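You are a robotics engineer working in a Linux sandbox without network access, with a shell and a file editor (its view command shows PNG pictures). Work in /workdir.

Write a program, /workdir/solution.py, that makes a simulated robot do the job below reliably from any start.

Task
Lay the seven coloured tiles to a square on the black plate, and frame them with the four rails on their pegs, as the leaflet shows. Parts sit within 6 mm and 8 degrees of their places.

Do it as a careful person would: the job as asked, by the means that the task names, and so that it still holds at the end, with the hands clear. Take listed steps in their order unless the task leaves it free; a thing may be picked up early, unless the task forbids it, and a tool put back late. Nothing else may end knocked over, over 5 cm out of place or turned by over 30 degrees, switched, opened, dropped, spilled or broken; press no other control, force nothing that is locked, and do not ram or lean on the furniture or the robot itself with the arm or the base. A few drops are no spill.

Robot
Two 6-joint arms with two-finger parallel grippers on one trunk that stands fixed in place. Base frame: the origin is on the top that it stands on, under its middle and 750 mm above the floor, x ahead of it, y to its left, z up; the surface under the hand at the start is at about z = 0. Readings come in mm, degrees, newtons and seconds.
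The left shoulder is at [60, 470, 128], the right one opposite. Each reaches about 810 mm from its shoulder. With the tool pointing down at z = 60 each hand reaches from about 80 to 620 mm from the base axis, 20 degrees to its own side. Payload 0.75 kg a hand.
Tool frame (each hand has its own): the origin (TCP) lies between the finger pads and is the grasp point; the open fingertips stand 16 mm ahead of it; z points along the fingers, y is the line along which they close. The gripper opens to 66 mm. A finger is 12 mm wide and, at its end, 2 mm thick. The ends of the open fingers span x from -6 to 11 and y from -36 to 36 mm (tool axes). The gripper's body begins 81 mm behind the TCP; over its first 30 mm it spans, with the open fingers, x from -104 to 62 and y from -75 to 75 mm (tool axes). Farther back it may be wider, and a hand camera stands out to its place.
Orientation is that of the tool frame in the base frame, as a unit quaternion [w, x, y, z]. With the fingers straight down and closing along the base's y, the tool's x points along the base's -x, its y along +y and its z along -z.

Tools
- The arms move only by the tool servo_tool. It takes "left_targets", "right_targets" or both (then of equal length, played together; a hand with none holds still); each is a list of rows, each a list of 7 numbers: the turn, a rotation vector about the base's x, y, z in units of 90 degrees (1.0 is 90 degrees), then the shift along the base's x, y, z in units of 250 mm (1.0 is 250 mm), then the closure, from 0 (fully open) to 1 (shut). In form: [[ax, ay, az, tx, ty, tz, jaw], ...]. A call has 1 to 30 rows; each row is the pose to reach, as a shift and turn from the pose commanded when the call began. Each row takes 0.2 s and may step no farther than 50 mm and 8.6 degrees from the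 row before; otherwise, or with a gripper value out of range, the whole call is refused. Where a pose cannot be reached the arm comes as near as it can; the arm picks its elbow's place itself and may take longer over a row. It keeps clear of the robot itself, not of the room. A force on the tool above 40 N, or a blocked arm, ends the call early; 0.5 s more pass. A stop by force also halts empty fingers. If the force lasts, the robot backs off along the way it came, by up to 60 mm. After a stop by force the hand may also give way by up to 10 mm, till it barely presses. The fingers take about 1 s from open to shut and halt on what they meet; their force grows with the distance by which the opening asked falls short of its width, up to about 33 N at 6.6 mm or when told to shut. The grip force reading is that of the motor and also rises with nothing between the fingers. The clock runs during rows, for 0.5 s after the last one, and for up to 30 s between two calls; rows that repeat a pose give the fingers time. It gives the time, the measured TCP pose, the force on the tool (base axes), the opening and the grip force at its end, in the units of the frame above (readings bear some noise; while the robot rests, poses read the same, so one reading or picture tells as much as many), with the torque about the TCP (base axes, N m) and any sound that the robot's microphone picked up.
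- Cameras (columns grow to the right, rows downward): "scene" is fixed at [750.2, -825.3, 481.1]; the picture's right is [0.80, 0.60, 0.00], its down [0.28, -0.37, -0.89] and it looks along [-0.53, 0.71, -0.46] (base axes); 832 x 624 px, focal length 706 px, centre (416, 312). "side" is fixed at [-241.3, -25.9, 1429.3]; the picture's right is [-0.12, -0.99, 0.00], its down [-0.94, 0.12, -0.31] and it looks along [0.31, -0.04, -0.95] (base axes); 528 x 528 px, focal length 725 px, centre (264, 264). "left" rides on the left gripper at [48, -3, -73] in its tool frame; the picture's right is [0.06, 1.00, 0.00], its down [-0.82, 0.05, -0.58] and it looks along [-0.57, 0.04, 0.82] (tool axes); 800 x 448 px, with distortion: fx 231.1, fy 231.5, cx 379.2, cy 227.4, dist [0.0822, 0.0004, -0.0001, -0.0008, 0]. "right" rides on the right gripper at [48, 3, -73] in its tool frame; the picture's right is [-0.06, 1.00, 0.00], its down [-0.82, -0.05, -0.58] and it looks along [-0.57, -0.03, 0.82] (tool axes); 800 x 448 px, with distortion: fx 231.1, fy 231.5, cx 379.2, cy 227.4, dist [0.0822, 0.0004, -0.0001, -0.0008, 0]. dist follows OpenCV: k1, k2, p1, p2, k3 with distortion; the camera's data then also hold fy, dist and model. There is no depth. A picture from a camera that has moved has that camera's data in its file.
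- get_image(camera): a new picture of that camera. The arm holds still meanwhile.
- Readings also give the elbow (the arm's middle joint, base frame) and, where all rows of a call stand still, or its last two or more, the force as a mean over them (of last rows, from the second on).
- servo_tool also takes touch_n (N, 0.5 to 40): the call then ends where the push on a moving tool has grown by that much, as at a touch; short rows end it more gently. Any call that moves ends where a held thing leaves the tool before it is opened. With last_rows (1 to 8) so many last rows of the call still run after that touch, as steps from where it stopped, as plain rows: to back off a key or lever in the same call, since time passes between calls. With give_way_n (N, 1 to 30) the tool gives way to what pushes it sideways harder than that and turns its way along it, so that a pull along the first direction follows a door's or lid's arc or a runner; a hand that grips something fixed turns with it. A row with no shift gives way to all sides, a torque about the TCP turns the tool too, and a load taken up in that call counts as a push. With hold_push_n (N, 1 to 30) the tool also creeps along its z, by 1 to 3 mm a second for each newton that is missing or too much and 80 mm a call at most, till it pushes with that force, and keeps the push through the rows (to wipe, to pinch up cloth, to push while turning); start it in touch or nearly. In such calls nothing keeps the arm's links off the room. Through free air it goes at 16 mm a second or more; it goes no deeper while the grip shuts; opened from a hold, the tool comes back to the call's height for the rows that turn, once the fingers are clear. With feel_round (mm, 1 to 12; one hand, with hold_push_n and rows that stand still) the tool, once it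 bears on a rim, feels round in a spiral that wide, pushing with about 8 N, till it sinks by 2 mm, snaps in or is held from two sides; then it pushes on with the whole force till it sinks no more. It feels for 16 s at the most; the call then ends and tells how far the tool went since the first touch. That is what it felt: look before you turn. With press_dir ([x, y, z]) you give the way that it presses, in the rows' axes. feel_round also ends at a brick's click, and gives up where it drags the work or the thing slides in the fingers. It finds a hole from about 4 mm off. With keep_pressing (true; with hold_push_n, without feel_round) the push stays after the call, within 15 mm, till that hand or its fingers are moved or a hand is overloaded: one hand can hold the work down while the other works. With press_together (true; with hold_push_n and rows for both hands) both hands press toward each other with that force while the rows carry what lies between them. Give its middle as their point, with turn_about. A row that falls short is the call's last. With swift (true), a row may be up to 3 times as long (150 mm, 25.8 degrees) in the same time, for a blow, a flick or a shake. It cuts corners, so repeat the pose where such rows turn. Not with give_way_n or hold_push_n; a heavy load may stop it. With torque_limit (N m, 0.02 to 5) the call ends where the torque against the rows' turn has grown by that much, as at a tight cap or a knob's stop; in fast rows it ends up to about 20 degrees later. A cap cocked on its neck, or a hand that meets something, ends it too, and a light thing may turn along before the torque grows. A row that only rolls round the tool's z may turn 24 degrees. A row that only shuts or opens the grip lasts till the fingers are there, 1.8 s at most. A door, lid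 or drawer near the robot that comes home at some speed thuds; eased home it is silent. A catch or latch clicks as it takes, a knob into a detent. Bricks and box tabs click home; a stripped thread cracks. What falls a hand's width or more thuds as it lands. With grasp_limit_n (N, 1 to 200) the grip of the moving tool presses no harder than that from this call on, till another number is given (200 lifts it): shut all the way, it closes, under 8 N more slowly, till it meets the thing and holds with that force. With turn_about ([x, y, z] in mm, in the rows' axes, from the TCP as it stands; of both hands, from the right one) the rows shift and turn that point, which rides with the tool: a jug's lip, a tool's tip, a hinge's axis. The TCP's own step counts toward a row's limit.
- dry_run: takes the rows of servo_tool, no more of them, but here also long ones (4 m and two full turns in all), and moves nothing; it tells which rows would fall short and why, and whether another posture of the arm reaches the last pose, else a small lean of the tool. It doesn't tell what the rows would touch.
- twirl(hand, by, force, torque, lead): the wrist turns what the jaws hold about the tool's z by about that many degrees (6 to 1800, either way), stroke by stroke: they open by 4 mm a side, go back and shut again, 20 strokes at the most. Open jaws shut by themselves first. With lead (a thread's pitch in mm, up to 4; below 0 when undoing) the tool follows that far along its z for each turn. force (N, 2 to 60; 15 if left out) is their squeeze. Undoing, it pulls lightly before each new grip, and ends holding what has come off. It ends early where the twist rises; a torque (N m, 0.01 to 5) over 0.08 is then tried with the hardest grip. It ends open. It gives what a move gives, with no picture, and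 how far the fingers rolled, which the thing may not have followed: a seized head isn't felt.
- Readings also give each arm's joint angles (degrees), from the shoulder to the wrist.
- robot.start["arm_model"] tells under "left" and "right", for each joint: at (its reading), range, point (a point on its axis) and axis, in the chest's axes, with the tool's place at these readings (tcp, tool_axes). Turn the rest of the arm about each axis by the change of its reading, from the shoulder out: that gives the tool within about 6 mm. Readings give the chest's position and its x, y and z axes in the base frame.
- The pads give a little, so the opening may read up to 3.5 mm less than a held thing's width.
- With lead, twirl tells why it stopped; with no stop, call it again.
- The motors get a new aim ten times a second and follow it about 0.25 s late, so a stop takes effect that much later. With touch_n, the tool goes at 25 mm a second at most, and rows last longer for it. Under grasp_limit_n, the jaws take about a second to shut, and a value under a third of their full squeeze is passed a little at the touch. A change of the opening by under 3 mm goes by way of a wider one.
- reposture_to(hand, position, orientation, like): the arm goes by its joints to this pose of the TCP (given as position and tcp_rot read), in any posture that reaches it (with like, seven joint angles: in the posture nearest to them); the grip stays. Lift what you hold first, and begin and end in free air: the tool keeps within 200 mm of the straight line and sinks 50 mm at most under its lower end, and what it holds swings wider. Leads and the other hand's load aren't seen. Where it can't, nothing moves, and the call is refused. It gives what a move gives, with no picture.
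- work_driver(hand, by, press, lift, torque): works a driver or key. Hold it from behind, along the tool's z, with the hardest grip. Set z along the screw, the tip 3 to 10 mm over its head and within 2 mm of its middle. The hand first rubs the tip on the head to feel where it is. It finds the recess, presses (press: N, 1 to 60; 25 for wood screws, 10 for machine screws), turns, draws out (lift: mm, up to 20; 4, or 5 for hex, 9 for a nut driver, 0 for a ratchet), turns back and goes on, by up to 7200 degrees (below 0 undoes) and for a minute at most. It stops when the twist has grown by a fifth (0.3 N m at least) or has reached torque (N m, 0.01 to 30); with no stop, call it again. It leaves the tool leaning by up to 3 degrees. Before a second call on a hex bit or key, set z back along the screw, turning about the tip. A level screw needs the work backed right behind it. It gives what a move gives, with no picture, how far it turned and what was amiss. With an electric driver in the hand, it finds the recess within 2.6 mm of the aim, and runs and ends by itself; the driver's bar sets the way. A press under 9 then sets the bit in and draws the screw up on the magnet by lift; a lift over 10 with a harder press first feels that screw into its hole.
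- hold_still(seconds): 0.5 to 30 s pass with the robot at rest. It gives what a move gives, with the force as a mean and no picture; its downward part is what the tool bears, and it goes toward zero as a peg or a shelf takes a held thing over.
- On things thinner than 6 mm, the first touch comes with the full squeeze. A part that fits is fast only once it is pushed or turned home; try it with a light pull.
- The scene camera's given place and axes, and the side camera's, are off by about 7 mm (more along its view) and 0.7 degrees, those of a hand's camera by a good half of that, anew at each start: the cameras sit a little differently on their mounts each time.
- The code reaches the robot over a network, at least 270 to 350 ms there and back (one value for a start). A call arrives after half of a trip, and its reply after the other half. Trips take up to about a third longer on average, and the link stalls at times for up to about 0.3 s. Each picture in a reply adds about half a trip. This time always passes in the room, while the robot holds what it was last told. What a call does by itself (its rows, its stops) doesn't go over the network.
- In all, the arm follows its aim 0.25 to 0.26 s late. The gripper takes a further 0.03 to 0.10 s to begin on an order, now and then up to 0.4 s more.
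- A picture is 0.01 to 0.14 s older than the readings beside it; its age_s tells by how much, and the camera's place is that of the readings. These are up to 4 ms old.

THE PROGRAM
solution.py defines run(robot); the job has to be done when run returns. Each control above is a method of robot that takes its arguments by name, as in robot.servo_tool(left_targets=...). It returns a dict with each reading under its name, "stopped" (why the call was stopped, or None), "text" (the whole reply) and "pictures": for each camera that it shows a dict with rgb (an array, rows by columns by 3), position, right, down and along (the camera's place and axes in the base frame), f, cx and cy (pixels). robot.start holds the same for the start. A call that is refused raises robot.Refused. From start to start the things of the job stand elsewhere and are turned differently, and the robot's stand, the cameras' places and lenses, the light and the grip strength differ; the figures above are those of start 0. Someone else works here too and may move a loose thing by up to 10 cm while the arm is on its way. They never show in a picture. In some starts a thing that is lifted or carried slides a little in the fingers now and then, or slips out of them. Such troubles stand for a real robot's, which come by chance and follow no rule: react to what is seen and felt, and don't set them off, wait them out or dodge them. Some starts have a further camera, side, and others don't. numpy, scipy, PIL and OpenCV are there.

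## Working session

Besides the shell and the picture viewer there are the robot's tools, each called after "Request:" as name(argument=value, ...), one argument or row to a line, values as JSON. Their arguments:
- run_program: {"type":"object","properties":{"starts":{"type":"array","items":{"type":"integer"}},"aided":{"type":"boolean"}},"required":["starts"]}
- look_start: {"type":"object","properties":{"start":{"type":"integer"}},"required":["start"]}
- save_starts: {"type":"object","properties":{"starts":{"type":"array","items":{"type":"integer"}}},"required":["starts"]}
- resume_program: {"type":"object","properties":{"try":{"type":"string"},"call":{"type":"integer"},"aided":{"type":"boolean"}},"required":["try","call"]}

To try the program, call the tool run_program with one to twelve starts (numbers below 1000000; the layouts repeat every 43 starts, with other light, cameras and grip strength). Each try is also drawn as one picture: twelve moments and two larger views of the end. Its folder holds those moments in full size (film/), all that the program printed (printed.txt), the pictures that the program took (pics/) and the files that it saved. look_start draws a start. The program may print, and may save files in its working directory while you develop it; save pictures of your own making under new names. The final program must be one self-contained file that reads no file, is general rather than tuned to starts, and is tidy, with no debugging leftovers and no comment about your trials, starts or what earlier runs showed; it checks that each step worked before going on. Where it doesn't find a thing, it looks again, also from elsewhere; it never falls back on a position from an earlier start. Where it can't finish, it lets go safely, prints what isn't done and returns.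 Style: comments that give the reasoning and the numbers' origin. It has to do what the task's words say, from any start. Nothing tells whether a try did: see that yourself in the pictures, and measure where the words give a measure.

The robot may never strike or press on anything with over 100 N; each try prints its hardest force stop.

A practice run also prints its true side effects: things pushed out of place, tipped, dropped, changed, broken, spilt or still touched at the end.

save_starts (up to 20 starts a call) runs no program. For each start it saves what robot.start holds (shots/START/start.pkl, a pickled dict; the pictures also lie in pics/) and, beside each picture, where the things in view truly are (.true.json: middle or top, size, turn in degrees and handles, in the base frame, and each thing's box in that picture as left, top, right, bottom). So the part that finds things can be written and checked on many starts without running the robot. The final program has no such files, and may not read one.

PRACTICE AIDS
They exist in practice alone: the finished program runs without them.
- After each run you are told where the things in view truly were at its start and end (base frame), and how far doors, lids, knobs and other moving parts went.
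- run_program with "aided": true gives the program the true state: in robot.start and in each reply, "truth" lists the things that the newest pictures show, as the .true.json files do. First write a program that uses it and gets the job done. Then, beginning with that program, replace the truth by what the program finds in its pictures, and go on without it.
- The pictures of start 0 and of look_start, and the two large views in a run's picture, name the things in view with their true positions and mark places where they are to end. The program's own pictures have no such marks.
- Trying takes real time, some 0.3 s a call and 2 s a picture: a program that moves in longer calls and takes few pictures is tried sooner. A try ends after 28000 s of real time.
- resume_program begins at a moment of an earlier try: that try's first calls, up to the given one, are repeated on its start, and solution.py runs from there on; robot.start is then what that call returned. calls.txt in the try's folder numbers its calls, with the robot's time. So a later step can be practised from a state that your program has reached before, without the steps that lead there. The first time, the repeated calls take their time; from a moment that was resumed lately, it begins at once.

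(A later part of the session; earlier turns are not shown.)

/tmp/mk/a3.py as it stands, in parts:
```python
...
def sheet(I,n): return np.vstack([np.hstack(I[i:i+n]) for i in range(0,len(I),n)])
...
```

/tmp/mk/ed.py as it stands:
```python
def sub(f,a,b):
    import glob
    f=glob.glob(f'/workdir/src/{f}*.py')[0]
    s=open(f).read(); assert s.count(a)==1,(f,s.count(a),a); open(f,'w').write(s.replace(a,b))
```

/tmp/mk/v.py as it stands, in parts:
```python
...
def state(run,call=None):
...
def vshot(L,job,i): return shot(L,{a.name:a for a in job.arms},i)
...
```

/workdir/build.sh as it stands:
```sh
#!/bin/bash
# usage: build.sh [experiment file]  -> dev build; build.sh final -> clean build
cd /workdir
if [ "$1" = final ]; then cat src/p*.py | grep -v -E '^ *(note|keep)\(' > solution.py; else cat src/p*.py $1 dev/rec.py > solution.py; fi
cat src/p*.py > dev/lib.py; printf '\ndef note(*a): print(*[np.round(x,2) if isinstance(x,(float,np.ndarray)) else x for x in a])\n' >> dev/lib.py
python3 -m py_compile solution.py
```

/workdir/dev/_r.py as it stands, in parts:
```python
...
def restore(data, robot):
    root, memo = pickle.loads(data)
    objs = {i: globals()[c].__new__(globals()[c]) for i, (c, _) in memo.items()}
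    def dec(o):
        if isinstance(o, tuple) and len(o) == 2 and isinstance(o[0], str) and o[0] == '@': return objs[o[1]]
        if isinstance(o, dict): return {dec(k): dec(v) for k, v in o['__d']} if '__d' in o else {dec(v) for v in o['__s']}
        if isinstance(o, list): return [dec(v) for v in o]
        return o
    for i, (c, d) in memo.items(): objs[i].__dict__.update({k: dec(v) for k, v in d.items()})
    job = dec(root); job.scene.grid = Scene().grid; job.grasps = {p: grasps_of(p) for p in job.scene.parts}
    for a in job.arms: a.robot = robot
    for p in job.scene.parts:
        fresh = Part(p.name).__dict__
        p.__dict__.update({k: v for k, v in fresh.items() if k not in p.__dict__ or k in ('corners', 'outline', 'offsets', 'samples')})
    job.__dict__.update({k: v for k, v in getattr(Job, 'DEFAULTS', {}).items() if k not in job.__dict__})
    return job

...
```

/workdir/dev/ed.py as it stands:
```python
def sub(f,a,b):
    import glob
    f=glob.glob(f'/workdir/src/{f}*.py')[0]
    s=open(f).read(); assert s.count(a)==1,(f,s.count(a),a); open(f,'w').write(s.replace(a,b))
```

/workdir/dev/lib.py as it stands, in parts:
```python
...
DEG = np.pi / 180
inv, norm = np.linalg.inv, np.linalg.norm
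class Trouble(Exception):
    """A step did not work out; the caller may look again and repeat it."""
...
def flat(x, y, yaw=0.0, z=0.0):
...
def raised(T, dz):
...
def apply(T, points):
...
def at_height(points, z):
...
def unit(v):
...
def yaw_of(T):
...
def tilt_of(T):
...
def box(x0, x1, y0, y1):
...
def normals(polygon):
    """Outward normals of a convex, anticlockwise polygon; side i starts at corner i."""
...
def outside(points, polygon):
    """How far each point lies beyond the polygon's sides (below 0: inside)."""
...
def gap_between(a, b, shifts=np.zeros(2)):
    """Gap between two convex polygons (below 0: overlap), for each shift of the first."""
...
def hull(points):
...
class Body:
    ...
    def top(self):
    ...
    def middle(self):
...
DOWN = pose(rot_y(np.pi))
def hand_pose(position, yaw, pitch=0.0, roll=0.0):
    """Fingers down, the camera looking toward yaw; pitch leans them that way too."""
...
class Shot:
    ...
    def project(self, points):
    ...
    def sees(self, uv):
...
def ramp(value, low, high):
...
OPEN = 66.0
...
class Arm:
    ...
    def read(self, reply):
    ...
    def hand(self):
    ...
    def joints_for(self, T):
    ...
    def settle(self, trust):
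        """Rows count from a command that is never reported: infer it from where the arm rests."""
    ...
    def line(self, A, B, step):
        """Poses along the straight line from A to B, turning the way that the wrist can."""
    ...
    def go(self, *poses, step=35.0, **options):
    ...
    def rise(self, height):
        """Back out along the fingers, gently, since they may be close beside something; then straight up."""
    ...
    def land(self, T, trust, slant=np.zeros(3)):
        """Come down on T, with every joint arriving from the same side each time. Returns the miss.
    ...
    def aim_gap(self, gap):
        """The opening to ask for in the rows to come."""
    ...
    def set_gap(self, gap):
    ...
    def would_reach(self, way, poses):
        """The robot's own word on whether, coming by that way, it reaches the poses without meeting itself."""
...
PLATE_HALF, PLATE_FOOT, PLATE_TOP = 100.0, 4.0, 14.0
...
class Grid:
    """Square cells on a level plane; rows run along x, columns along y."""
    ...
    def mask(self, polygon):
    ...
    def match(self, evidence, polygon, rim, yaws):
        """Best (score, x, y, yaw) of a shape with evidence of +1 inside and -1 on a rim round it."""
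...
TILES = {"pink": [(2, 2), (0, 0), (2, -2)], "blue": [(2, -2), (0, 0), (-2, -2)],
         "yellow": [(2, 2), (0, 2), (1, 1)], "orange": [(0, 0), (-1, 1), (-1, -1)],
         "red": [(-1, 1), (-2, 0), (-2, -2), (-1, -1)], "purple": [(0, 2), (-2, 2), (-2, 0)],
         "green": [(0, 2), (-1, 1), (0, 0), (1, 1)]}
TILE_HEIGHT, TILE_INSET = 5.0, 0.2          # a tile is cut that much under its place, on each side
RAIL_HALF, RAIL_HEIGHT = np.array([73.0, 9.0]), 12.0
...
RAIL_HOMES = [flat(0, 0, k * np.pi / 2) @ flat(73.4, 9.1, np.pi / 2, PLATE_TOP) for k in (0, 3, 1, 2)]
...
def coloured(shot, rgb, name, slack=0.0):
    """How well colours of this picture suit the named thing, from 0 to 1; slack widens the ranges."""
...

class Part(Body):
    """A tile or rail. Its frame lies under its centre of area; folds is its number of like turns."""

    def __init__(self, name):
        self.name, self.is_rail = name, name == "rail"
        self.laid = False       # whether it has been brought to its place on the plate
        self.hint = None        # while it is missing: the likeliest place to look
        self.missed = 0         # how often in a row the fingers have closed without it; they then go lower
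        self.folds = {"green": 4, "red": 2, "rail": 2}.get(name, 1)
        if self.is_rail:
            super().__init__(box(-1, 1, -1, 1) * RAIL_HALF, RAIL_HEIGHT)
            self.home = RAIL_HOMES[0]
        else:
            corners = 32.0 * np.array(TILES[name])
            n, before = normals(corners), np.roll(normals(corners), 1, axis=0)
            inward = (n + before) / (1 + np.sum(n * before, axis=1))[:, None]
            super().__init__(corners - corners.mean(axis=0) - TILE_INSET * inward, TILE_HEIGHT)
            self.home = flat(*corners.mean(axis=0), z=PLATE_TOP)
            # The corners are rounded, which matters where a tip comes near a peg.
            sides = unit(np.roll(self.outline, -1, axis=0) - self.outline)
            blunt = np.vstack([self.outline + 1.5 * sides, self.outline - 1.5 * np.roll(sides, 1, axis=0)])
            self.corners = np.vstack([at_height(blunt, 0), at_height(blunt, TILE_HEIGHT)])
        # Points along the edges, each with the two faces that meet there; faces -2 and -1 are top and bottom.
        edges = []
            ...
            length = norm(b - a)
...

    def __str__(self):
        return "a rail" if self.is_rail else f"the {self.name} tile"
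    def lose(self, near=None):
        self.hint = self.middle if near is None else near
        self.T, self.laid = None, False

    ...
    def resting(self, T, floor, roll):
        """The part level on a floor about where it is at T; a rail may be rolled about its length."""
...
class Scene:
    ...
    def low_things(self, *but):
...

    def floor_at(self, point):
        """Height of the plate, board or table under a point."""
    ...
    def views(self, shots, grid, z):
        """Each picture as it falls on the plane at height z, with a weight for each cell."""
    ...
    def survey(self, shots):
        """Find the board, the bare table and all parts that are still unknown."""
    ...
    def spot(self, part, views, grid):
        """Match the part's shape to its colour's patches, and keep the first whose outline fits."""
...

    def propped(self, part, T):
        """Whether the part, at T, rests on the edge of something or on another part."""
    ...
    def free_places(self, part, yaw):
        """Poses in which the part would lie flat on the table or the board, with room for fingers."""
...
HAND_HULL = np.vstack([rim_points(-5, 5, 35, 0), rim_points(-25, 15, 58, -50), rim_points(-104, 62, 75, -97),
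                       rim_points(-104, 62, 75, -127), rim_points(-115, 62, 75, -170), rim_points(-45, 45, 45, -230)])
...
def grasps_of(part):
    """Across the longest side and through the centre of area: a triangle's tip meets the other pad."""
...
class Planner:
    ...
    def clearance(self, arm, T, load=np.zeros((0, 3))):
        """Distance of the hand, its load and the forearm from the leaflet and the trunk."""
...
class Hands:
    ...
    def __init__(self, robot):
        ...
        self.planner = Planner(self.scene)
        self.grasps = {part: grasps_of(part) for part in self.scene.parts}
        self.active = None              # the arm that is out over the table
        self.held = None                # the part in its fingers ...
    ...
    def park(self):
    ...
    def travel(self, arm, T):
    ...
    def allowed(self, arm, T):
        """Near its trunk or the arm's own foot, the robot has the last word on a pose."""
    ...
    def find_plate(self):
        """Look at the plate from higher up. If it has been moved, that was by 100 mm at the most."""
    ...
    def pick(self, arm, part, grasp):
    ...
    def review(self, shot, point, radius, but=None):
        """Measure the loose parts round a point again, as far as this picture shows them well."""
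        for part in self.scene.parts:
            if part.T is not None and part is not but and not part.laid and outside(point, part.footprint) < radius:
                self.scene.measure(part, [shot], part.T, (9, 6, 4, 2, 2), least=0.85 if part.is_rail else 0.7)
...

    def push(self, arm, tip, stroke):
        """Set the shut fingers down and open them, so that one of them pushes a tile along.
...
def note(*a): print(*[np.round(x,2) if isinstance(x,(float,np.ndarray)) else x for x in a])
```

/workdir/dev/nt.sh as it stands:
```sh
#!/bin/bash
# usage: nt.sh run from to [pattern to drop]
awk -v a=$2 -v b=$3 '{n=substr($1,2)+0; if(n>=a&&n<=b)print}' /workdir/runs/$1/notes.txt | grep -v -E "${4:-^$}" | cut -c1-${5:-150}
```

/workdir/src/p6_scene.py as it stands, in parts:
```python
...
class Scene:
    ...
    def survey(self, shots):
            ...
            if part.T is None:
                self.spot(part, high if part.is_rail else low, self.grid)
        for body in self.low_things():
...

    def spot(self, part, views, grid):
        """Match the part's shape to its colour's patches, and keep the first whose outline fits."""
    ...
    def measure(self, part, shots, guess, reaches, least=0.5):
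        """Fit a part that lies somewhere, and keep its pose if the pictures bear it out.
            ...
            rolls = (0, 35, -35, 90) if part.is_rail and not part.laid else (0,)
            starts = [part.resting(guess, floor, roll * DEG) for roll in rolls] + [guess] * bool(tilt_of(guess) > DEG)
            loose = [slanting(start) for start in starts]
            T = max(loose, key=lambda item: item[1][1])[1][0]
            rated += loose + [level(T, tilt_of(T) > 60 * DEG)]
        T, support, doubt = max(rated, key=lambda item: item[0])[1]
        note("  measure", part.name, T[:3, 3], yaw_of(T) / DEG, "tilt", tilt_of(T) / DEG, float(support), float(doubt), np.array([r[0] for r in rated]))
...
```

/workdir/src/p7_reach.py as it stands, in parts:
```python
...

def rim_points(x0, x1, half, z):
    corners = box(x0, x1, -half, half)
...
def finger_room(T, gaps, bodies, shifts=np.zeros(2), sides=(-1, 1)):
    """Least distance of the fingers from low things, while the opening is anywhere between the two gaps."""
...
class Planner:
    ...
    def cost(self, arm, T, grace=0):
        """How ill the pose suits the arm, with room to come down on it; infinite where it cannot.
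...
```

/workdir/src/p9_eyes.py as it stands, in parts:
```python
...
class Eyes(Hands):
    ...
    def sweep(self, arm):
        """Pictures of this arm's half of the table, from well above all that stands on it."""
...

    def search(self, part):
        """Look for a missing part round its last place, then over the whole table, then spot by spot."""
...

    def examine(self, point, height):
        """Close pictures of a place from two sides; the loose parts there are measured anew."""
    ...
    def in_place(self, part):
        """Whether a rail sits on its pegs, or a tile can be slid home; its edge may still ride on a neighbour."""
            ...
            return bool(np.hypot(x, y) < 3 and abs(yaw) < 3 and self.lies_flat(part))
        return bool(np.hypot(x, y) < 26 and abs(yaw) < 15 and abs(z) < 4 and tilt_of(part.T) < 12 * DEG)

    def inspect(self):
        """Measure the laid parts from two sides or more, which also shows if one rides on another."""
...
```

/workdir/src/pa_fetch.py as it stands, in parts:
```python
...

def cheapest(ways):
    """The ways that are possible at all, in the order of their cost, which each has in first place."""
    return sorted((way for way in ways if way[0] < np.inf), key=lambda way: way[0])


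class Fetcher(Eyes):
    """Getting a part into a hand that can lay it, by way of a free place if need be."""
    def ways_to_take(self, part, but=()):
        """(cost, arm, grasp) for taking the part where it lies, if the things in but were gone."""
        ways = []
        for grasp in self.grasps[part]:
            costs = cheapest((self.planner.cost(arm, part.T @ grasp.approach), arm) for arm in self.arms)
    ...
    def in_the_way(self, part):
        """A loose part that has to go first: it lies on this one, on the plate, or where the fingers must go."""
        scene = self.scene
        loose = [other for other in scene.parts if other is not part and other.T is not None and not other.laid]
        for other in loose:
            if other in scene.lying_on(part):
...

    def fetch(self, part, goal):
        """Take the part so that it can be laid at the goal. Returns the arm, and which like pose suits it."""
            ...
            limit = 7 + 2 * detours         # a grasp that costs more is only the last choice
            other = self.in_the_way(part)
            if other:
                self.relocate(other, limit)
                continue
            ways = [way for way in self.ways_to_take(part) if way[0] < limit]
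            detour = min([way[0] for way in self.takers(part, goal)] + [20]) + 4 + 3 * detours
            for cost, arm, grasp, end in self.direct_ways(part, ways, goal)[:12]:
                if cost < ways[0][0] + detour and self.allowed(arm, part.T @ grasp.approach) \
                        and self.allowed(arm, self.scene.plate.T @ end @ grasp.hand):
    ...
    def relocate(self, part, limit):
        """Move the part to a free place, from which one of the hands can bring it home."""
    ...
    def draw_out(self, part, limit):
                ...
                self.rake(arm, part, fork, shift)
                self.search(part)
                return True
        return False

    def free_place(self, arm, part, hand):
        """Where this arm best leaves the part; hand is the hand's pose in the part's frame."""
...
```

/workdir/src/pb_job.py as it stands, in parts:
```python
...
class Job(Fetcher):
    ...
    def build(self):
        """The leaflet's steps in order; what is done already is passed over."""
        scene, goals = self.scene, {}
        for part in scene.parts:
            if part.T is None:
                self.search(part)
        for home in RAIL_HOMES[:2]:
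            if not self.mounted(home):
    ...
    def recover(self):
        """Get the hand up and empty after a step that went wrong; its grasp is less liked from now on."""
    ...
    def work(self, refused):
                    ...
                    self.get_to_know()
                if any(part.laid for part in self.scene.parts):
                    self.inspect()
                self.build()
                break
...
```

View /workdir/v/a.png

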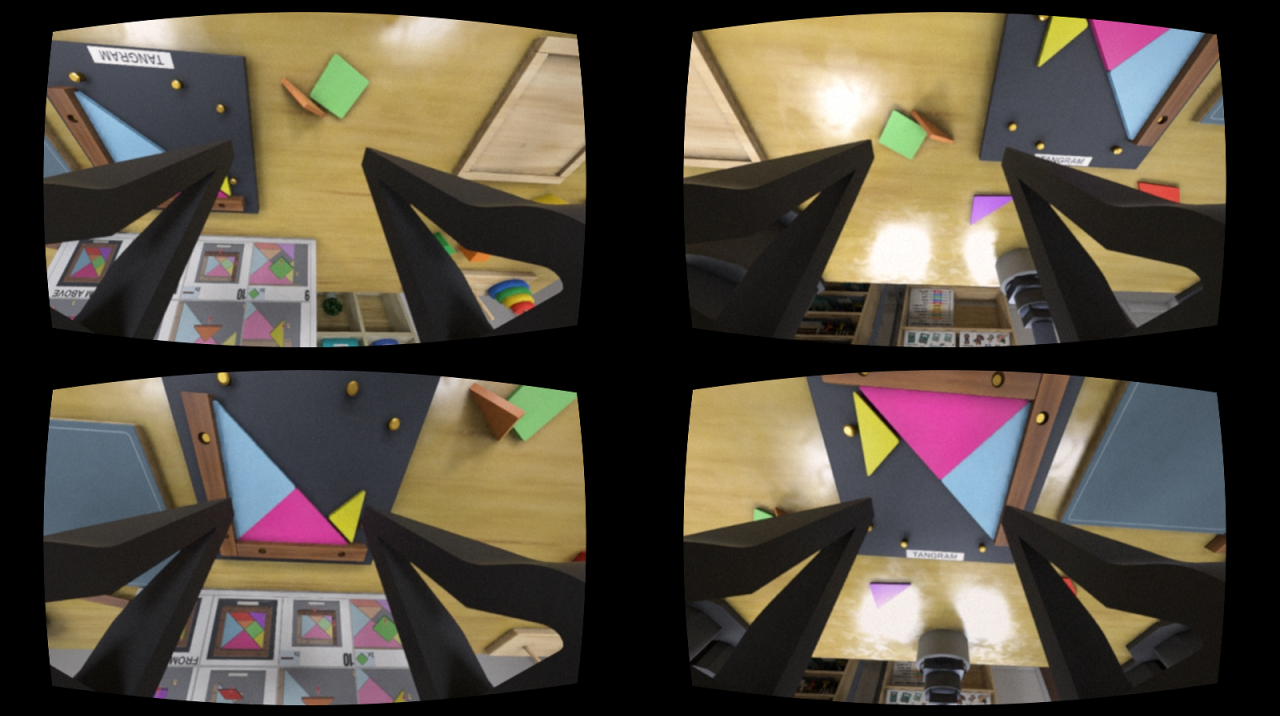

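```bash
cd /workdir && cat > /tmp/e.py <<'E'
import sys; sys.path.insert(0,'dev')
from ed import sub
sub('p6','''    def propped(self, part, T):''','''    def spot_on_edge(self, part, shots):
        """Where a fallen tile stands on an edge, with x across it: a thin line has its colour from foot to top."""
        x, y = part.last[:2]
        grid, floor = Grid(x - 80, x + 80, y - 80, y + 80, 1.0), self.floor_at(part.last[:2])
        upright = np.ones(grid.shape, bool)
        for height in (5, 11, 17):
            for shot, rgb, weight in self.views(shots, grid, floor + height):
                shaded = np.max([coloured(shot, gain * rgb, part.name) for gain in (1, 1.4, 2)], axis=0)
                upright &= cv2.dilate(np.uint8((shaded > 0.5) & (weight > 0)), np.ones((3, 3), np.uint8)) > 0
        count, labels = cv2.connectedComponents(np.uint8(upright))
        for points in (grid.points[labels == label] for label in range(1, count)):
            if len(points) > 60:
                (across, along), axes = np.linalg.eigh(np.cov(points.T))
                note("  on edge", points.mean(axis=0), len(points), np.sqrt([across, along]))
                if across < 3.5 ** 2 and along > 4 * across:
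                    return flat(*points.mean(axis=0), np.arctan2(axes[1, 0], axes[0, 0]), floor)
        return None

    def propped(self, part, T):''')
E
python3 /tmp/e.py; ./build.sh dev/x5.py; python3 - <<'E'
import sys;sys.path.insert(0,'dev')
from v import *
run='030_start131';L=log(run);job=state(run,400);sc=job.scene
p=sc.tiles['orange'];p.last=np.array([281.7,178.9,50])
for calls in ((408,411),(408,411,402)):
    T=sc.spot_on_edge(p,[vshot(L,job,i) for i in calls]);print(None if T is None else (T[:3,3],yaw_of(T)/DEG))
E
grep -i -A14 "at its end\|end:" runs/030_start131/printed.txt | head; ls runs/030_start131
```

```text
  on edge [266.56 184.56] 370 [ 2.29 13.77]
(array([266.56, 184.56,   0.  ]), np.float64(144.83688912654935))
  on edge [265.48 182.51] 306 [ 2.26 11.57]
(array([265.48, 182.51,   0.  ]), np.float64(144.65799943154093))
calls.txt
film
film.png
keep.pkl
log.pkl
notes.txt
pics
printed.txt
solution.py
```

```bash
cd /workdir && cat > /tmp/e.py <<'E'
import sys; sys.path.insert(0,'dev')
from ed import sub
sub('p5','''        self.hint = None        # while it is missing: the likeliest place to look
''','''        self.last = None        # while it is missing: where it was last seen or held ...
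        self.hint = None        # ... and where the latest pictures show something like it
''')
sub('p5','''        self.hint = self.middle if near is None else near
''','''        self.last, self.hint = self.middle if near is None else near, None
''')
s=open('src/p9_eyes.py').read()
a=s.index('    def search(self, part):');b=s.index('    def examine(self, point, height):')
new='''    def look_round(self, point, height):
        """Look for the missing parts round a point. Returns the pictures."""
        scene, shots = self.scene, self.examine(point, height)
        if not self.plate_seen:
            self.find_plate()
        for part in scene.missing() * 2:        # twice, since a part that lies on another helps to explain it
            if part.T is None and shots:
                scene.spot(part, scene.views(shots, scene.grid, 16 if part.is_rail else 8), scene.grid)
                part.laid = part.T is not None and self.in_place(part)
        return shots

    def search_all_over(self):
        """Look over the whole table from above, and then spot by spot from close by."""
        scene, missing = self.scene, self.scene.missing()
        scene.survey([shot for arm in self.arms for shot in self.sweep(arm)])
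        for part in missing:
            part.laid = part.T is not None and self.in_place(part)
            if part.T is None and part.hint is not None:
                self.look_round(part.hint, 85)
        for y, x in product(range(-390, 391, 130), (110, 240, 370, 500)):
            if scene.missing():
                self.look_round(np.array([x, y, 0.0]), 110)

'''
open('src/p9_eyes.py','w').write(s[:a]+new+s[b:])
sub('p6','''    def floor_at(self, point):''','''    def missing(self):
        return [part for part in self.parts if part.T is None]

    def loose(self):
        return [part for part in self.parts if part.T is not None and not part.laid]

    def floor_at(self, point):''')
sub('pa','''        loose = [other for other in scene.parts if other is not part and other.T is not None and not other.laid]
''','''        loose = [other for other in scene.loose() if other is not part]
''')
sub('p8','''        for part in self.scene.parts:
            if part.T is not None and part is not but and not part.laid and outside(point, part.footprint) < radius:''','''        for part in self.scene.loose():
            if part is not but and part is not self.held and outside(point, part.footprint) < radius:''')
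sub('pa','''                self.search(part)
                return True
''','''                self.find_all()
                return True
''')
sub('pa','''    def fetch(self, part, goal):''','''    def find_all(self):
        """Find the missing parts: near where they were, also on edge or under another part, else anywhere."""
        scene = self.scene
        for part in scene.missing():
            for point, height in ((part.last, 130), (None, 85)):
                point = part.hint if point is None else point
                if part.T is None and point is not None:
                    self.look_round(point, height)
        for part in scene.missing():
            if part.T is None and part.last is not None:
                shots = self.look_round(part.last, 85)
                on_edge = scene.spot_on_edge(part, shots) if part.T is None and not part.is_rail else None
                covering = [other for other in scene.loose() if outside(part.last, other.footprint) < 12]
                if on_edge is not None:
                    self.knock_over(on_edge)
                    self.look_round(on_edge[:3, 3], 110)
                elif part.T is None and covering:
                    self.relocate(max(covering, key=lambda other: other.middle[2]), 9)
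                    self.look_round(part.last, 110)
        if scene.missing():
            self.search_all_over()
        if scene.missing():
            raise Trouble(f"{scene.missing()[0]} is nowhere to be seen")

    def clear_laid(self):
        """Take away what has fallen onto the laid parts."""
        scene = self.scene
        for part in sorted(scene.loose(), key=lambda part: -part.middle[2]):
            if any(other.laid and gap_between(part.footprint, other.footprint) < -2.5 for other in scene.parts):
                self.relocate(part, 9)

    def fetch(self, part, goal):''')
sub('p8','''    def push(self, arm, tip, stroke):''','''    def knock_over(self, T):
        """Brush along x of T over a tile that stands there on edge; the lowest of them is 32 mm high."""
        scene, ways = self.scene, []
        for arm, heading, yaw in product(self.arms, (0, np.pi), np.arange(0, 360, 90) * DEG):
            start, end = (T @ flat(0, 0, heading) @ hand_pose((x, 0, 19), yaw) for x in (-24, 20))
            room = min(finger_room(X, (0, 0), scene.low_things()) for X in (start, end))
            free = min(outside(end[:3, 3], part.footprint) for part in scene.parts if part.T is not None)
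            ways.append((max(self.planner.cost(arm, X) for X in (start, end)) + 20 * ramp(room, 4, 0)
                         + 2 * ramp(free, 20, 0), arm, start, end))
        for _, arm, start, end in cheapest(ways)[:1]:
            arm.aim_gap(0)
            self.travel(arm, raised(start, 45))
            arm.land(start, 1.0)
            arm.go(end, step=8)
            arm.rise(45)
            arm.aim_gap(OPEN)

    def push(self, arm, tip, stroke):''')
sub('pa','''def cheapest(ways):
    """The ways that are possible at all, in the order of their cost, which each has in first place."""
    return sorted((way for way in ways if way[0] < np.inf), key=lambda way: way[0])


''','')
sub('p7','''def rim_points(''','''def cheapest(ways):
    """The ways that are possible at all, in the order of their cost, which each has in first place."""
    return sorted((way for way in ways if way[0] < np.inf), key=lambda way: way[0])


def rim_points(''')
sub('pb','''        for part in scene.parts:
            if part.T is None:
                self.search(part)
        for home''','''        self.find_all()
        self.clear_laid()
        if any(part.laid for part in scene.parts):
            self.inspect()
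        for home''')
sub('pb','''                if any(part.laid for part in self.scene.parts):
                    self.inspect()
                self.build()''','''                self.build()''')
E
python3 /tmp/e.py; ./build.sh dev/x5.py; cat resume.sh dev/t5.py; for r in 152 136; do grep -n -E "TROUBLE|KEPT" runs/030_start$r/notes.txt | cut -c1-150 | grep -B2 -A1 -m4 TROUBLE; done; grep -n "search" dev/mock.py
```

```text
#!/bin/bash
# usage: resume.sh run call expfile : builds with the state kept at that call
cd /workdir
python3 - "$@" <<'PY'
import sys,pickle,zlib,base64
K=pickle.load(open(f'runs/{sys.argv[1]}/keep.pkl','rb'));c=int(sys.argv[2])
print('kept at',list(K['states']))
s=base64.b64encode(zlib.compress(K['states'][c])).decode()
open('dev/_r.py','w').write(open('dev/x5.py').read()+f"\nimport zlib,base64\nSTATE=zlib.decompress(base64.b64decode('{s}'));BASE={c}\n"
 "def run(robot):\n    KEEP['base']=BASE\n    trial(restore(STATE,robot))\n"+open(sys.argv[3]).read())
PY
./build.sh dev/_r.py
def trial(job):
    for name,what in NAMES:
        part=job.scene.tiles[name]
        try:
            job.examine(part.middle,85)
            note('effort',float(job.effort(part)))
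            if what=='rake': job.draw_out(part,99)
            else: job.relocate(part,99)
            note('effort after',float(job.effort(part)),part.middle)
        except Trouble as e: note('TROUBLE',e); job.recover()
    job.park()
540:[347] KEPT
662:[390] KEPT
696:[408] TROUBLE the right hand was stopped on its way down: stopped in row 8 (right hand): the held thing left the tool; the commanded pose is now t
697:[410] TROUBLE the red tile slipped out of the fingers
736:[419] TROUBLE the orange tile left the proper place
952:[600] TROUBLE the orange tile is nowhere to be seen
1140:[774] TROUBLE the orange tile is nowhere to be seen
350:[251] KEPT
411:[279] KEPT
441:[297] TROUBLE the left hand was stopped on its way down: stopped in row 12 (left hand): the held thing left the tool; the commanded pose is now th
442:[299] TROUBLE the yellow tile slipped out of the fingers
479:[313] KEPT
499:[324] TROUBLE the fingers did not close on the yellow tile
520:[331] KEPT
529:[333] TROUBLE the yellow tile is no longer where it was
568:[346] KEPT
30:    def search(s,part): pass
```

```bash
cd /workdir && sed -i 's/BASE={c}/BASE={int(sys.argv[4]) if len(sys.argv)>4 else c}/' resume.sh && sed -i 's/def search(s,part): pass/def find_all(s): pass/' dev/mock.py && cat > dev/t6.py <<'E'
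def trial(job):
    robot=job.arms[0].robot
    for a in job.arms:
        a.read(robot.start);a.heading=np.zeros(6);a.settle(1.0)
    arm=min(job.arms,key=lambda a:a.hand[2,3]);job.active=arm
    part=job.scene.tiles[NAME] if NAME in TILES else min([r for r in job.scene.rails if not r.laid],key=lambda r:norm(r.middle[:2]-RAILAT))
    part.lose(arm.hand[:3,3]);job.recover()
    for k in range(3):
        try:
            job.find_all();job.clear_laid();job.inspect();break
        except Trouble as e: note('TROUBLE',e); job.recover()
    note('END',[(p.name,p.laid,None if p.T is None else np.round(p.middle)) for p in job.scene.parts])
    job.park()
E
(echo "NAME='red'"; cat dev/t6.py) > dev/_t.py; ./resume.sh 030_start152 390 dev/_t.py 410; dev/nt.sh 030_start152 391 410 "  laid|plate|rehearse" 150 | grep -E "fetch|relocate|move"; grep -n -E "TROUBLE|KEPT" runs/030_start136/notes.txt | cut -c1-150 | tail -12
```

```text
kept at [68, 144, 179, 204, 218, 244, 275, 320, 347, 390]
[391] move left [270. 440. 210.] -45.0 1 miss [-2.01  2.41  0.21] None
[393] move right [ 193.09 -259.95   56.85] -179.12 2 miss [ 0.19  1.83 -1.47] None
[403] move right [269.82  14.34  59.78] 90.3 1 miss [-2.01 -3.4  -4.88] None
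1169:[570] TROUBLE the left hand was stopped on its way down: stopped in row 12 (left hand): the held thing left the tool; the commanded pose is now t
1170:[572] TROUBLE the green tile slipped out of the fingers
1569:[681] KEPT
1633:[725] TROUBLE the left hand was stopped on its way down: stopped in row 10 (left hand): the held thing left the tool; the commanded pose is now t
1634:[727] TROUBLE a rail slipped out of the fingers
1701:[739] TROUBLE the yellow tile and the purple tile left the proper place
1953:[924] TROUBLE the yellow tile is nowhere to be seen
2160:[1103] TROUBLE the yellow tile is nowhere to be seen
2359:[1281] TROUBLE the yellow tile is nowhere to be seen
2576:[1464] TROUBLE the yellow tile is nowhere to be seen
2775:[1641] TROUBLE the yellow tile is nowhere to be seen
2985:[1824] TROUBLE the yellow tile is nowhere to be seen
```

Request:
resume_program(
  try="030_start152",
  call=410,
)

```text
start 152: the program ran to its end; ended at 1898 s after 380 calls; force stops 0; side effects: none; picture: runs/031_start152/film.png
truly, at the start (base frame, mm): frame rail middle [241.0, -322.0, 6.0], turned -178.0 degrees; frame rail middle [423.0, -308.0, 15.0], turned -166.0 degrees; frame rail middle [492.0, -224.0, 16.0], turned -2.0 degrees; frame rail middle [207.0, -139.0, 6.0], turned 28.0 degrees; large triangle tile middle [173.0, 255.0, 3.0], turned -17.0 degrees; large triangle tile middle [426.0, 319.0, 3.0], turned -95.0 degrees; small triangle tile middle [125.0, -262.0, 5.0], turned 64.0 degrees; small triangle tile middle [109.0, 130.0, 3.0], turned 178.0 degrees; parallelogram tile middle [196.0, -261.0, 3.0], turned -95.0 degrees; medium triangle tile middle [369.0, 198.0, 3.0], turned -112.0 degrees; square tile middle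 [136.0, -38.0, 3.0], turned -55.0 degrees; frame plate middle [330.0, 25.0, 11.0], turned -90.0 degrees; rail board middle [390.0, -210.0, 5.0], turned -90.0 degrees; tangram leaflet middle [595.0, 10.0, 133.0], turned -90.0 degrees; colour reader middle [300.0, -425.0, 14.0], turned -90.0 degrees; read button middle [266.0, -467.0, 34.0], slid to -0.0 (shut 0.0, open 3.0)
truly, at the end (base frame, mm): frame rail middle [339.0, -49.0, 20.0], turned 180.0 degrees; frame rail middle [423.0, -308.0, 15.0], turned -166.0 degrees; frame rail middle [492.0, -224.0, 16.0], turned -2.0 degrees; frame rail middle [404.0, 34.0, 20.0], turned 90.0 degrees; large triangle tile middle [391.0, 21.0, 17.0], turned -141.0 degrees; large triangle tile middle [329.0, -36.0, 17.0], turned 129.0 degrees; small triangle tile middle [363.0, 88.0, 17.0], turned -141.0 degrees; small triangle tile middle [300.0, 27.0, 17.0], turned -143.0 degrees; parallelogram tile middle [308.0, 12.0, 22.0], turned 8.0 degrees; medium triangle tile middle [369.0, 198.0, 3.0], turned -112.0 degrees; square tile middle [136.0, -38.0, 3.0], turned -55.0 degrees; read button middle [266.0, -467.0, 34.0], slid to -0.0 (shut 0.0, open 3.0); colour reader switch middle [335.0, -467.0, 33.0], turned to -12.0 degrees (shut -12.0, open 12.0); colour reader middle [300.0, -425.0, 14.0], turned -90.0 degrees; tangram tray middle [275.0, 475.0, 5.0], turned -90.0 degrees; timer start button middle [230.0, -589.0, 28.0], slid to -0.0 (shut 0.0, open 3.0)
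truly, parts that move: read button slides from 0 (shut) to 3 (open) mm: -0 at the start, -0 to -0 on the way, -0 at the end; colour reader switch turns from -12 (shut) to 12 (open) degrees: -12 at the start, -12 to -12 on the way, -12 at the end; timer start button slides from 0 (shut) to 3 (open) mm: -0 at the start, -0 to -0 on the way, -0 at the end; turntable switch turns from -12 (shut) to 12 (open) degrees: -12 at the start, -12 to -12 on the way, -12 at the end; turntable plate turns from 0 (shut) to 360 (open) degrees: -0 at the start, -0 to -0 on the way, -0 at the end
```

```bash
cd /workdir && dev/nt.sh 031_start152 0 22 "  laid|plate|rehearse|measure (pink|blue|yellow|rail|green|purple)" 170 | head -50; python3 - <<'E'
import sys;sys.path.insert(0,'dev')
from v import *
run='031_start152';L=log(run);job=state('030_start152',400)
c=[i for i in range(len(L)) if L[i][0]=='get_image'][:4];print(c)
sheet([vshot(L,job,i).rgb for i in c],2,0.8)
E
```

```text
[3] move right [262.7   11.05 130.  ] 0.0 1 miss [-1.38  0.76  4.86] None
[5] move right [277.7   -3.95 130.  ] 90.0 1 miss [0.97 0.84 0.71] None
[6]   measure red [306.43  21.77  14.62] 46.65 tilt 0.33 0.38 0.96 [-0.08  0.32  0.08]
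[6]   measure red [306.43  21.77  14.62] 46.65 tilt 0.33 0.38 0.96 [-0.08  0.32  0.08]
[7] move right [297.5   14.51  85.  ] 60.0 1 miss [ 1.23 -2.12 -3.85] None
[9] move right [317.99  20.    85.  ] 150.0 1 miss [-1.8   0.4  -1.08] None
[10]   measure red [298.8   21.42  16.99] 32.1 tilt 1.15 0.19 0.49 [-0.11  0.13 -0.13]
[10]   measure red [298.8   21.42  16.99] 32.1 tilt 1.15 0.19 0.49 [-0.11  0.13 -0.13]
[12] move right [262.7   11.05  85.  ] 0.0 1 miss [1.41 0.63 4.68] None
[14] move right [277.7   -3.95  85.  ] 90.0 1 miss [-0.7  -0.41 -0.22] None
[15]   measure red [307.24  22.    13.17] 47.15 tilt 1.27 0.28 1.11 [-0.09  0.22  0.06]
[15]   measure red [307.24  22.    13.17] 47.15 tilt 1.27 0.28 1.11 [-0.09  0.22  0.06]
[15]   on edge [297.94  16.31] 1862 [ 7.89 19.87]
[16] move right [ 270. -440.  210.] 45.0 1 miss [-1.01  0.29  2.6 ] None
[17] move left [290. 480. 205.] -90.0 1 miss [ 1.36 -0.98  0.97] None
[19] move left [290. 360. 205.] -90.0 1 miss [0.02 1.49 1.01] None
[21] move left [290. 240. 205.] -90.0 1 miss [ 0.3  -0.23 -1.99] None
[4, 6, 8, 10]
```

View /workdir/v/a.png

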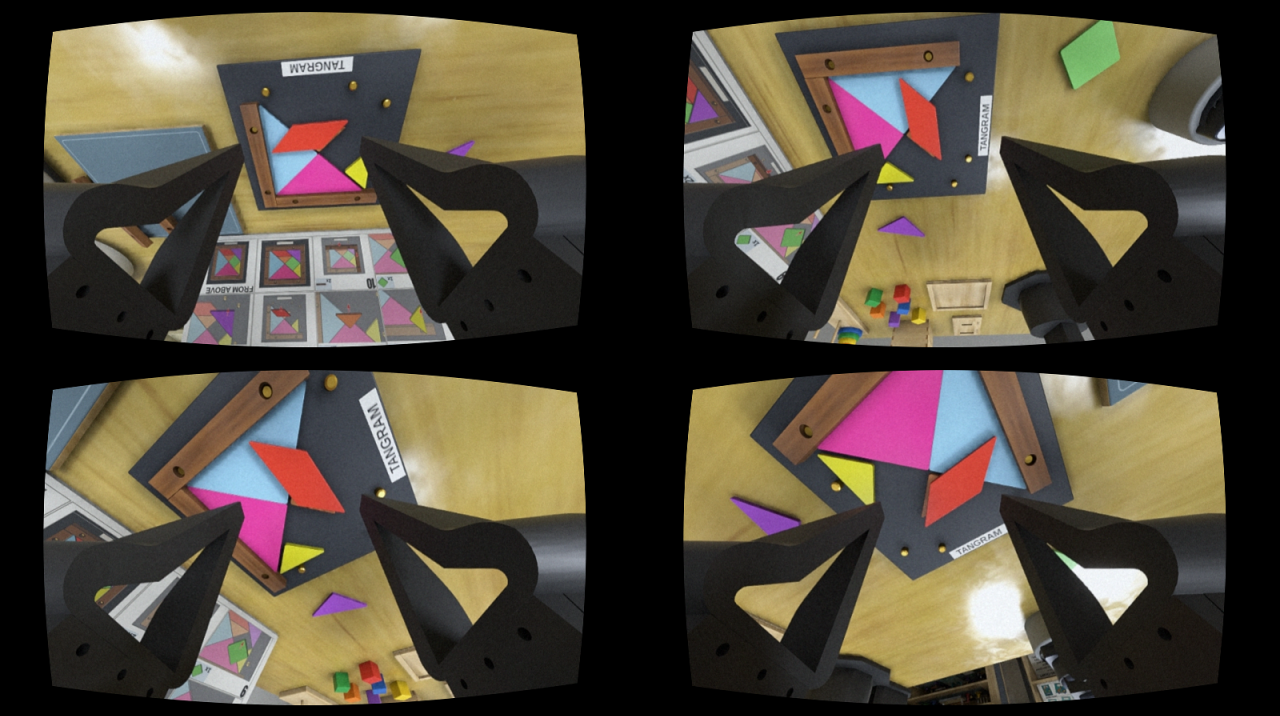

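```bash
cd /workdir && cat > /tmp/e.py <<'E'
import sys; sys.path.insert(0,'dev')
from ed import sub
s=open('src/p6_scene.py').read()
a=s.index('    def spot(self, part, views, grid):');b=s.index('    def spot_on_edge(')
new='''    def spot(self, part, layers, grid):
        """Match the part's shape to its colour's patches, and keep the first whose outline fits.

        layers holds the views for each height at which the part's top may be.
        """
        evidence = {z: self.evidence(views, part.name) for z, views in layers.items()}
        for other, layer in product(self.parts, evidence.values()):
            if other is not part and other.T is not None:
                # Another part may hide this one, or lie under it; a rail is never found twice.
                there = grid.mask(other.footprint)
                layer[there] = -1 if other.name == part.name else 0.7 * layer[there].clip(0)
        yaws = np.arange(0, 360 / part.folds, 3 if part.is_rail else 8) * DEG
        for attempt in range(3):
            score, x, y, yaw, z = max((*grid.match(layer, part.outline, 6, yaws), z) for z, layer in evidence.items())
            if score < 0.2:
                break
            guess = flat(x, y, yaw, max(z - part.height, self.floor_at(np.array([x, y]))))
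            if not attempt:
                part.hint = guess[:3, 3]
            shots = sorted((shot for shot, _, _ in layers[z]),
                           key=lambda shot: -np.mean(shot.sees(shot.project(apply(guess, part.corners))))
                           / norm(shot.camera[:3, 3] - guess[:3, 3]) ** 2)[:3]
            there = grid.mask(hull(apply(guess, part.corners)))
            if evidence[z][there].mean() > 0.15 and self.measure(part, shots, guess, (9, 6, 4, 2, 2)):
                note("spot", part.name, float(score), z, float(evidence[z][there].mean()), part.middle, tilt_of(part.T) / DEG)
                return
            for layer in evidence.values():
                layer[there] = -1

'''
open('src/p6_scene.py','w').write(s[:a]+new+s[b:])
sub('p6','''self.spot(part, high if part.is_rail else low, self.grid)''','''self.spot(part, {16: high} if part.is_rail else {4: low}, self.grid)''')
sub('p6','''            starts = [part.resting(guess, floor, roll * DEG) for roll in rolls] + [guess] * bool(tilt_of(guess) > DEG)
''','''            starts = [part.resting(guess, floor, roll * DEG) for roll in rolls]
            starts += [guess] * bool(tilt_of(guess) > DEG or guess[2, 3] > floor + 2)
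            if not part.laid and self.propped(part, starts[0]):
                starts.append(raised(starts[0], TILE_HEIGHT))
''')
sub('p9','''        for part in scene.missing() * 2:        # twice, since a part that lies on another helps to explain it
            if part.T is None and shots:
                scene.spot(part, scene.views(shots, scene.grid, 16 if part.is_rail else 8), scene.grid)
''','''        grid = Grid(point[0] - 200, point[0] + 200, point[1] - 200, point[1] + 200, 2.5)
        layers = {z: scene.views(shots, grid, z) for z in range(5, 42, 6)}
        for part in scene.missing() * 2:        # twice, since a part that lies on another helps to explain it
            if part.T is None and shots:
                scene.spot(part, layers, grid)
''')
E
python3 /tmp/e.py; ./build.sh dev/x5.py; cat > dev/k.py <<'E'
from v import *
import time
def test(run,st,name,point,pairs,rail=None):
    L=log(run)
    for calls in pairs:
        job=state(*st);sc=job.scene
        p=sc.tiles[name] if name in TILES else min([r for r in sc.rails if not r.laid],key=lambda r:norm(r.middle[:2]-rail))
        p.lose(np.array(point));S=[vshot(L,job,i) for i in calls];job.examine=lambda *a:S
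        t=time.time();job.look_round(p.last,100);print(calls,'->',p.T is not None,time.time()-t)
    return S,p,job
if __name__=='__main__':
    S,p,job=test('031_start152',('030_start152',400),'red',(277.,11,30),[(4,6),(8,10),(13,15)])
E
python3 dev/k.py
```

```text
  measure red [300.16  20.94  14.36] 32.41 tilt 0.86 0.22 0.78 [-0.07  0.16  0.15 -0.09]
  measure red [300.16  20.94  14.36] 32.41 tilt 0.86 0.22 0.78 [-0.07  0.16  0.15 -0.09]
(4, 6) -> False 3.333031177520752
  measure red [299.11  17.15  14.87] 35.09 tilt 0.69 0.19 0.46 [-0.1   0.13  0.12  0.1  -0.11]
  measure red [299.11  17.15  14.87] 35.09 tilt 0.69 0.19 0.46 [-0.1   0.13  0.12  0.1  -0.11]
(8, 10) -> False 3.3471598625183105
  measure red [307.2   24.19  12.82] 47.16 tilt 0.71 0.79 1.71 [-0.09  0.73  0.28  0.06]
spot red 0.49 5 0.51 [307.2   24.22  15.32] 0.71
(13, 15) -> True 0.8462095260620117
```

```bash
cd /workdir && cat > /tmp/e.py <<'E'
import sys; sys.path.insert(0,'dev')
from ed import sub
s=open('src/p5_parts.py').read()
a=s.index('class Part(Body):');b=s.index('    def __str__(self):')
new='''def outline_of(name, flipped=False):
    """A part's outline round its centre of area; flipped, as it lies on its face."""
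    if name == "rail":
        return box(-1, 1, -1, 1) * RAIL_HALF
    corners = 32.0 * np.array(TILES[name])
    n, before = normals(corners), np.roll(normals(corners), 1, axis=0)
    outline = corners - corners.mean(axis=0) - TILE_INSET * (n + before) / (1 + np.sum(n * before, axis=1))[:, None]
    return outline[::-1] * (-1, 1) if flipped else outline


class Part(Body):
    """A tile or rail. Its frame lies under its centre of area; folds is its number of like turns."""

    def __init__(self, name):
        self.name, self.is_rail = name, name == "rail"
        self.laid = False       # whether it has been brought to its place on the plate
        self.last = None        # while it is missing: where it was last seen or held ...
        self.hint = None        # ... and where the latest pictures show something like it
        self.missed = 0         # how often in a row the fingers have closed without it; they then go lower
        self.folds = {"green": 4, "red": 2, "rail": 2}.get(name, 1)
        self.home = RAIL_HOMES[0] if self.is_rail else flat(*32.0 * np.mean(TILES[name], axis=0), z=PLATE_TOP)
        self.shape(False)

    def shape(self, flipped):
        """Set up the geometry. Only the red parallelogram differs from its mirror image."""
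        super().__init__(outline_of(self.name, flipped), RAIL_HEIGHT if self.is_rail else TILE_HEIGHT)
        self.flipped = flipped
        if not self.is_rail:
            # The corners are rounded, which matters where a tip comes near a peg.
            sides = unit(np.roll(self.outline, -1, axis=0) - self.outline)
            blunt = np.vstack([self.outline + 1.5 * sides, self.outline - 1.5 * np.roll(sides, 1, axis=0)])
            self.corners = np.vstack([at_height(blunt, 0), at_height(blunt, TILE_HEIGHT)])
        # Points along the edges, each with the two faces that meet there; faces -2 and -1 are top and bottom.
        edges = []
        for i, (a, b) in enumerate(zip(self.outline, np.roll(self.outline, -1, axis=0))):
            length = norm(b - a)
            for t in np.linspace(3.5, length - 3.5, int(np.clip(length / 3.5, 3, 20))) / length:
                edges += [((*(a + t * (b - a)), z), (i, face)) for z, face in ((self.height, -2), (0, -1))]
            if self.is_rail:
                edges += [((*b, z), (i, (i + 1) % 4)) for z in (3, 6, 9)]
        self.edge_points, self.edge_faces = map(np.array, zip(*edges))
        self.samples = self.edge_points[self.edge_faces[:, 1] == -2, :2]
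        self.grasps = grasps_of(self)

'''
open('src/p5_parts.py','w').write(s[:a]+new+s[b:])
sub('p6','''            score, x, y, yaw, z = max((*grid.match(layer, part.outline, 6, yaws), z) for z, layer in evidence.items())
            if score < 0.2:
                break
''','''            score, x, y, yaw, z, flipped = max((*grid.match(evidence[z], outline_of(part.name, flipped), 6, yaws), z, flipped)
                                               for z, flipped in product(layers, {False, part.name == "red"}))
            if score < 0.2:
                break
            if flipped != part.flipped:
                part.shape(flipped)
''')
sub('p6','''note("spot", part.name, float(score), z,''','''note("spot", part.name, float(score), z, flipped,''')
sub('p8','''        self.grasps = {part: grasps_of(part) for part in self.scene.parts}
''','')
sub('p9','''        return bool(np.hypot(x, y) < 26 and abs(yaw) < 15 and abs(z) < 4 and tilt_of(part.T) < 12 * DEG)''',
'''        return bool(np.hypot(x, y) < 26 and abs(yaw) < 15 and abs(z) < 4 and tilt_of(part.T) < 12 * DEG and not part.flipped)''')
s=open('src/pa_fetch.py').read().replace('self.grasps[part]','part.grasps');open('src/pa_fetch.py','w').write(s)
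sub('pa','''            other = self.in_the_way(part)
            if other:
                self.relocate(other, limit)
                continue
''','''            other = self.in_the_way(part)
            if other:
                self.relocate(other, limit)
                continue
            if part.flipped:
                self.turn_over(part)
                continue
''')
sub('pa','''    def free_place(self, arm, part, hand):''','''    def turn_over(self, part):
        """Take a tile that lies on its face at a slant of 25 degrees, swing it up by 100, and let it topple."""
        scene = self.scene
        arm, grasp = next(((arm, grasp) for cost, arm, grasp in self.ways_to_take(part) if cost < 8 and grasp.hand[2, 0] > 0.4
                           and self.allowed(arm, part.T @ grasp.approach)), (None, None))
        if arm is None:
            return self.relocate(part, 9)
        things = [body.footprint for body in scene.low_things(part)]
        places = cheapest((abs(norm(T[:2, 3] - arm.shoulder[:2]) - 400) / 3 - min(80, *(outside(T[:3, 3], p) for p in things)), T)
                          for yaw in np.arange(0, 360, 30) * DEG for T in scene.free_places(part, yaw)[::3])
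        for _, T in places:
            # The tile is 96 mm long and falls toward the hand, whose body stays 30 mm above what is known to be low.
            above, drop = (T @ hand_pose((0, 40, z), np.pi / 2, pitch * DEG) for z, pitch in ((130, 0), (68, 75)))
            way, body = arm.line(above, drop, 15), apply(drop, HAND_HULL)
            under = scene.grid.mask(hull(body[body[:, 2] < 100]))
            if self.planner.cost(arm, above) < 2 and scene.known[under].mean() > 0.97 and all(map(arm.reaches, way)) \\
                    and min(self.planner.clearance(arm, X) for X in way) > 30 and arm.would_reach([above], way[1::2]):
                note("turn over", arm.name, drop[:3, 3], yaw_of(above @ DOWN) / DEG, arm.joints_for(drop) / DEG)
                self.pick(arm, part, grasp)
                self.travel(arm, above)
                arm.go(drop, step=15)
                arm.set_gap(OPEN)
                self.held = self.grasp = None
                part.lose(T[:3, 3])
                arm.go(above, step=15)
                return self.find_all()
        raise Trouble(f"there is no room to turn {part} over")

    def free_place(self, arm, part, hand):''')
s=open('dev/x5.py').read().replace("; job.grasps = {p: grasps_of(p) for p in job.scene.parts}","").replace("fresh = Part(p.name).__dict__","fresh = Part(p.name); fresh.shape(getattr(p, 'flipped', False)); fresh = fresh.__dict__")
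open('dev/x5.py','w').write(s)
E
python3 /tmp/e.py; ./build.sh dev/x5.py; grep -n "grasps\[" src/*.py dev/*.py | grep -v "lib.py\|_r.py"; python3 dev/k.py
```

```text
  measure red [300.41  16.02  17.61] 2.23 tilt 4.68 0.85 0.39 [0.48 0.77 0.79 0.79 0.48]
spot red 0.62 23 True 0.66 [300.22  15.94  20.1 ] 4.68
(4, 6) -> True 1.315138816833496
  measure red [300.21  15.68  19.64] 1.96 tilt 2.27 0.9 0.22 [0.46 0.84 0.82 0.83 0.48]
spot red 0.63 23 True 0.65 [300.13  15.63  22.14] 2.27
(8, 10) -> True 1.5052144527435303
  measure red [300.85  15.29  17.69] 2.22 tilt 5.44 0.77 0.36 [0.36 0.7  0.71 0.71 0.36]
spot red 0.62 23 True 0.66 [300.64  15.17  20.18] 5.44
(13, 15) -> True 1.3660709857940674
```

```bash
cd /workdir && sed -i 's/job.find_all();job.clear_laid();job.inspect();break/job.find_all();job.clear_laid();job.inspect();AFTER(job,part);break/' dev/t6.py && (cat <<'E'
NAME='red'
def AFTER(job,part):
    for k in range(4):
        job.turn_over(part);note('NOW flipped',part.flipped)
E
cat dev/t6.py) > dev/_t.py; ./resume.sh 030_start152 390 dev/_t.py 410
```

```text
kept at [68, 144, 179, 204, 218, 244, 275, 320, 347, 390]
```

Request:
resume_program(
  try="030_start152",
  call=410,
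)

```text
start 152: the program ran to its end; ended at 1766 s after 314 calls; force stops 2, the hardest at 52 N; side effects: none; picture: runs/032_start152/film.png
truly, at the start (base frame, mm): frame rail middle [241.0, -322.0, 6.0], turned -178.0 degrees; frame rail middle [423.0, -308.0, 15.0], turned -166.0 degrees; frame rail middle [492.0, -224.0, 16.0], turned -2.0 degrees; frame rail middle [207.0, -139.0, 6.0], turned 28.0 degrees; large triangle tile middle [173.0, 255.0, 3.0], turned -17.0 degrees; large triangle tile middle [426.0, 319.0, 3.0], turned -95.0 degrees; small triangle tile middle [125.0, -262.0, 5.0], turned 64.0 degrees; small triangle tile middle [109.0, 130.0, 3.0], turned 178.0 degrees; parallelogram tile middle [196.0, -261.0, 3.0], turned -95.0 degrees; medium triangle tile middle [369.0, 198.0, 3.0], turned -112.0 degrees; square tile middle [136.0, -38.0, 3.0], turned -55.0 degrees; frame plate middle [330.0, 25.0, 11.0], turned -90.0 degrees; rail board middle [390.0, -210.0, 5.0], turned -90.0 degrees; tangram leaflet middle [595.0, 10.0, 133.0], turned -90.0 degrees; colour reader middle [300.0, -425.0, 14.0], turned -90.0 degrees; read button middle [266.0, -467.0, 34.0], slid to -0.0 (shut 0.0, open 3.0)
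truly, at the end (base frame, mm): frame rail middle [339.0, -49.0, 20.0], turned 180.0 degrees; frame rail middle [423.0, -308.0, 15.0], turned -166.0 degrees; frame rail middle [492.0, -224.0, 16.0], turned -2.0 degrees; frame rail middle [404.0, 34.0, 20.0], turned 90.0 degrees; large triangle tile middle [391.0, 21.0, 17.0], turned -141.0 degrees; large triangle tile middle [329.0, -36.0, 17.0], turned 129.0 degrees; small triangle tile middle [363.0, 88.0, 17.0], turned -141.0 degrees; small triangle tile middle [300.0, 27.0, 17.0], turned -143.0 degrees; parallelogram tile middle [464.0, 387.0, 3.0], turned 9.0 degrees; medium triangle tile middle [369.0, 198.0, 3.0], turned -112.0 degrees; square tile middle [136.0, -38.0, 3.0], turned -55.0 degrees; read button middle [266.0, -467.0, 34.0], slid to -0.0 (shut 0.0, open 3.0); colour reader switch middle [335.0, -467.0, 33.0], turned to -12.0 degrees (shut -12.0, open 12.0); colour reader middle [300.0, -425.0, 14.0], turned -90.0 degrees; tangram tray middle [275.0, 475.0, 5.0], turned -90.0 degrees; timer start button middle [230.0, -589.0, 28.0], slid to -0.0 (shut 0.0, open 3.0)
truly, parts that move: read button slides from 0 (shut) to 3 (open) mm: -0 at the start, -0 to -0 on the way, -0 at the end; colour reader switch turns from -12 (shut) to 12 (open) degrees: -12 at the start, -12 to -12 on the way, -12 at the end; timer start button slides from 0 (shut) to 3 (open) mm: -0 at the start, -0 to -0 on the way, -0 at the end; turntable switch turns from -12 (shut) to 12 (open) degrees: -12 at the start, -12 to -12 on the way, -12 at the end; turntable plate turns from 0 (shut) to 360 (open) degrees: -0 at the start, -0 to -0 on the way, -0 at the end
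```

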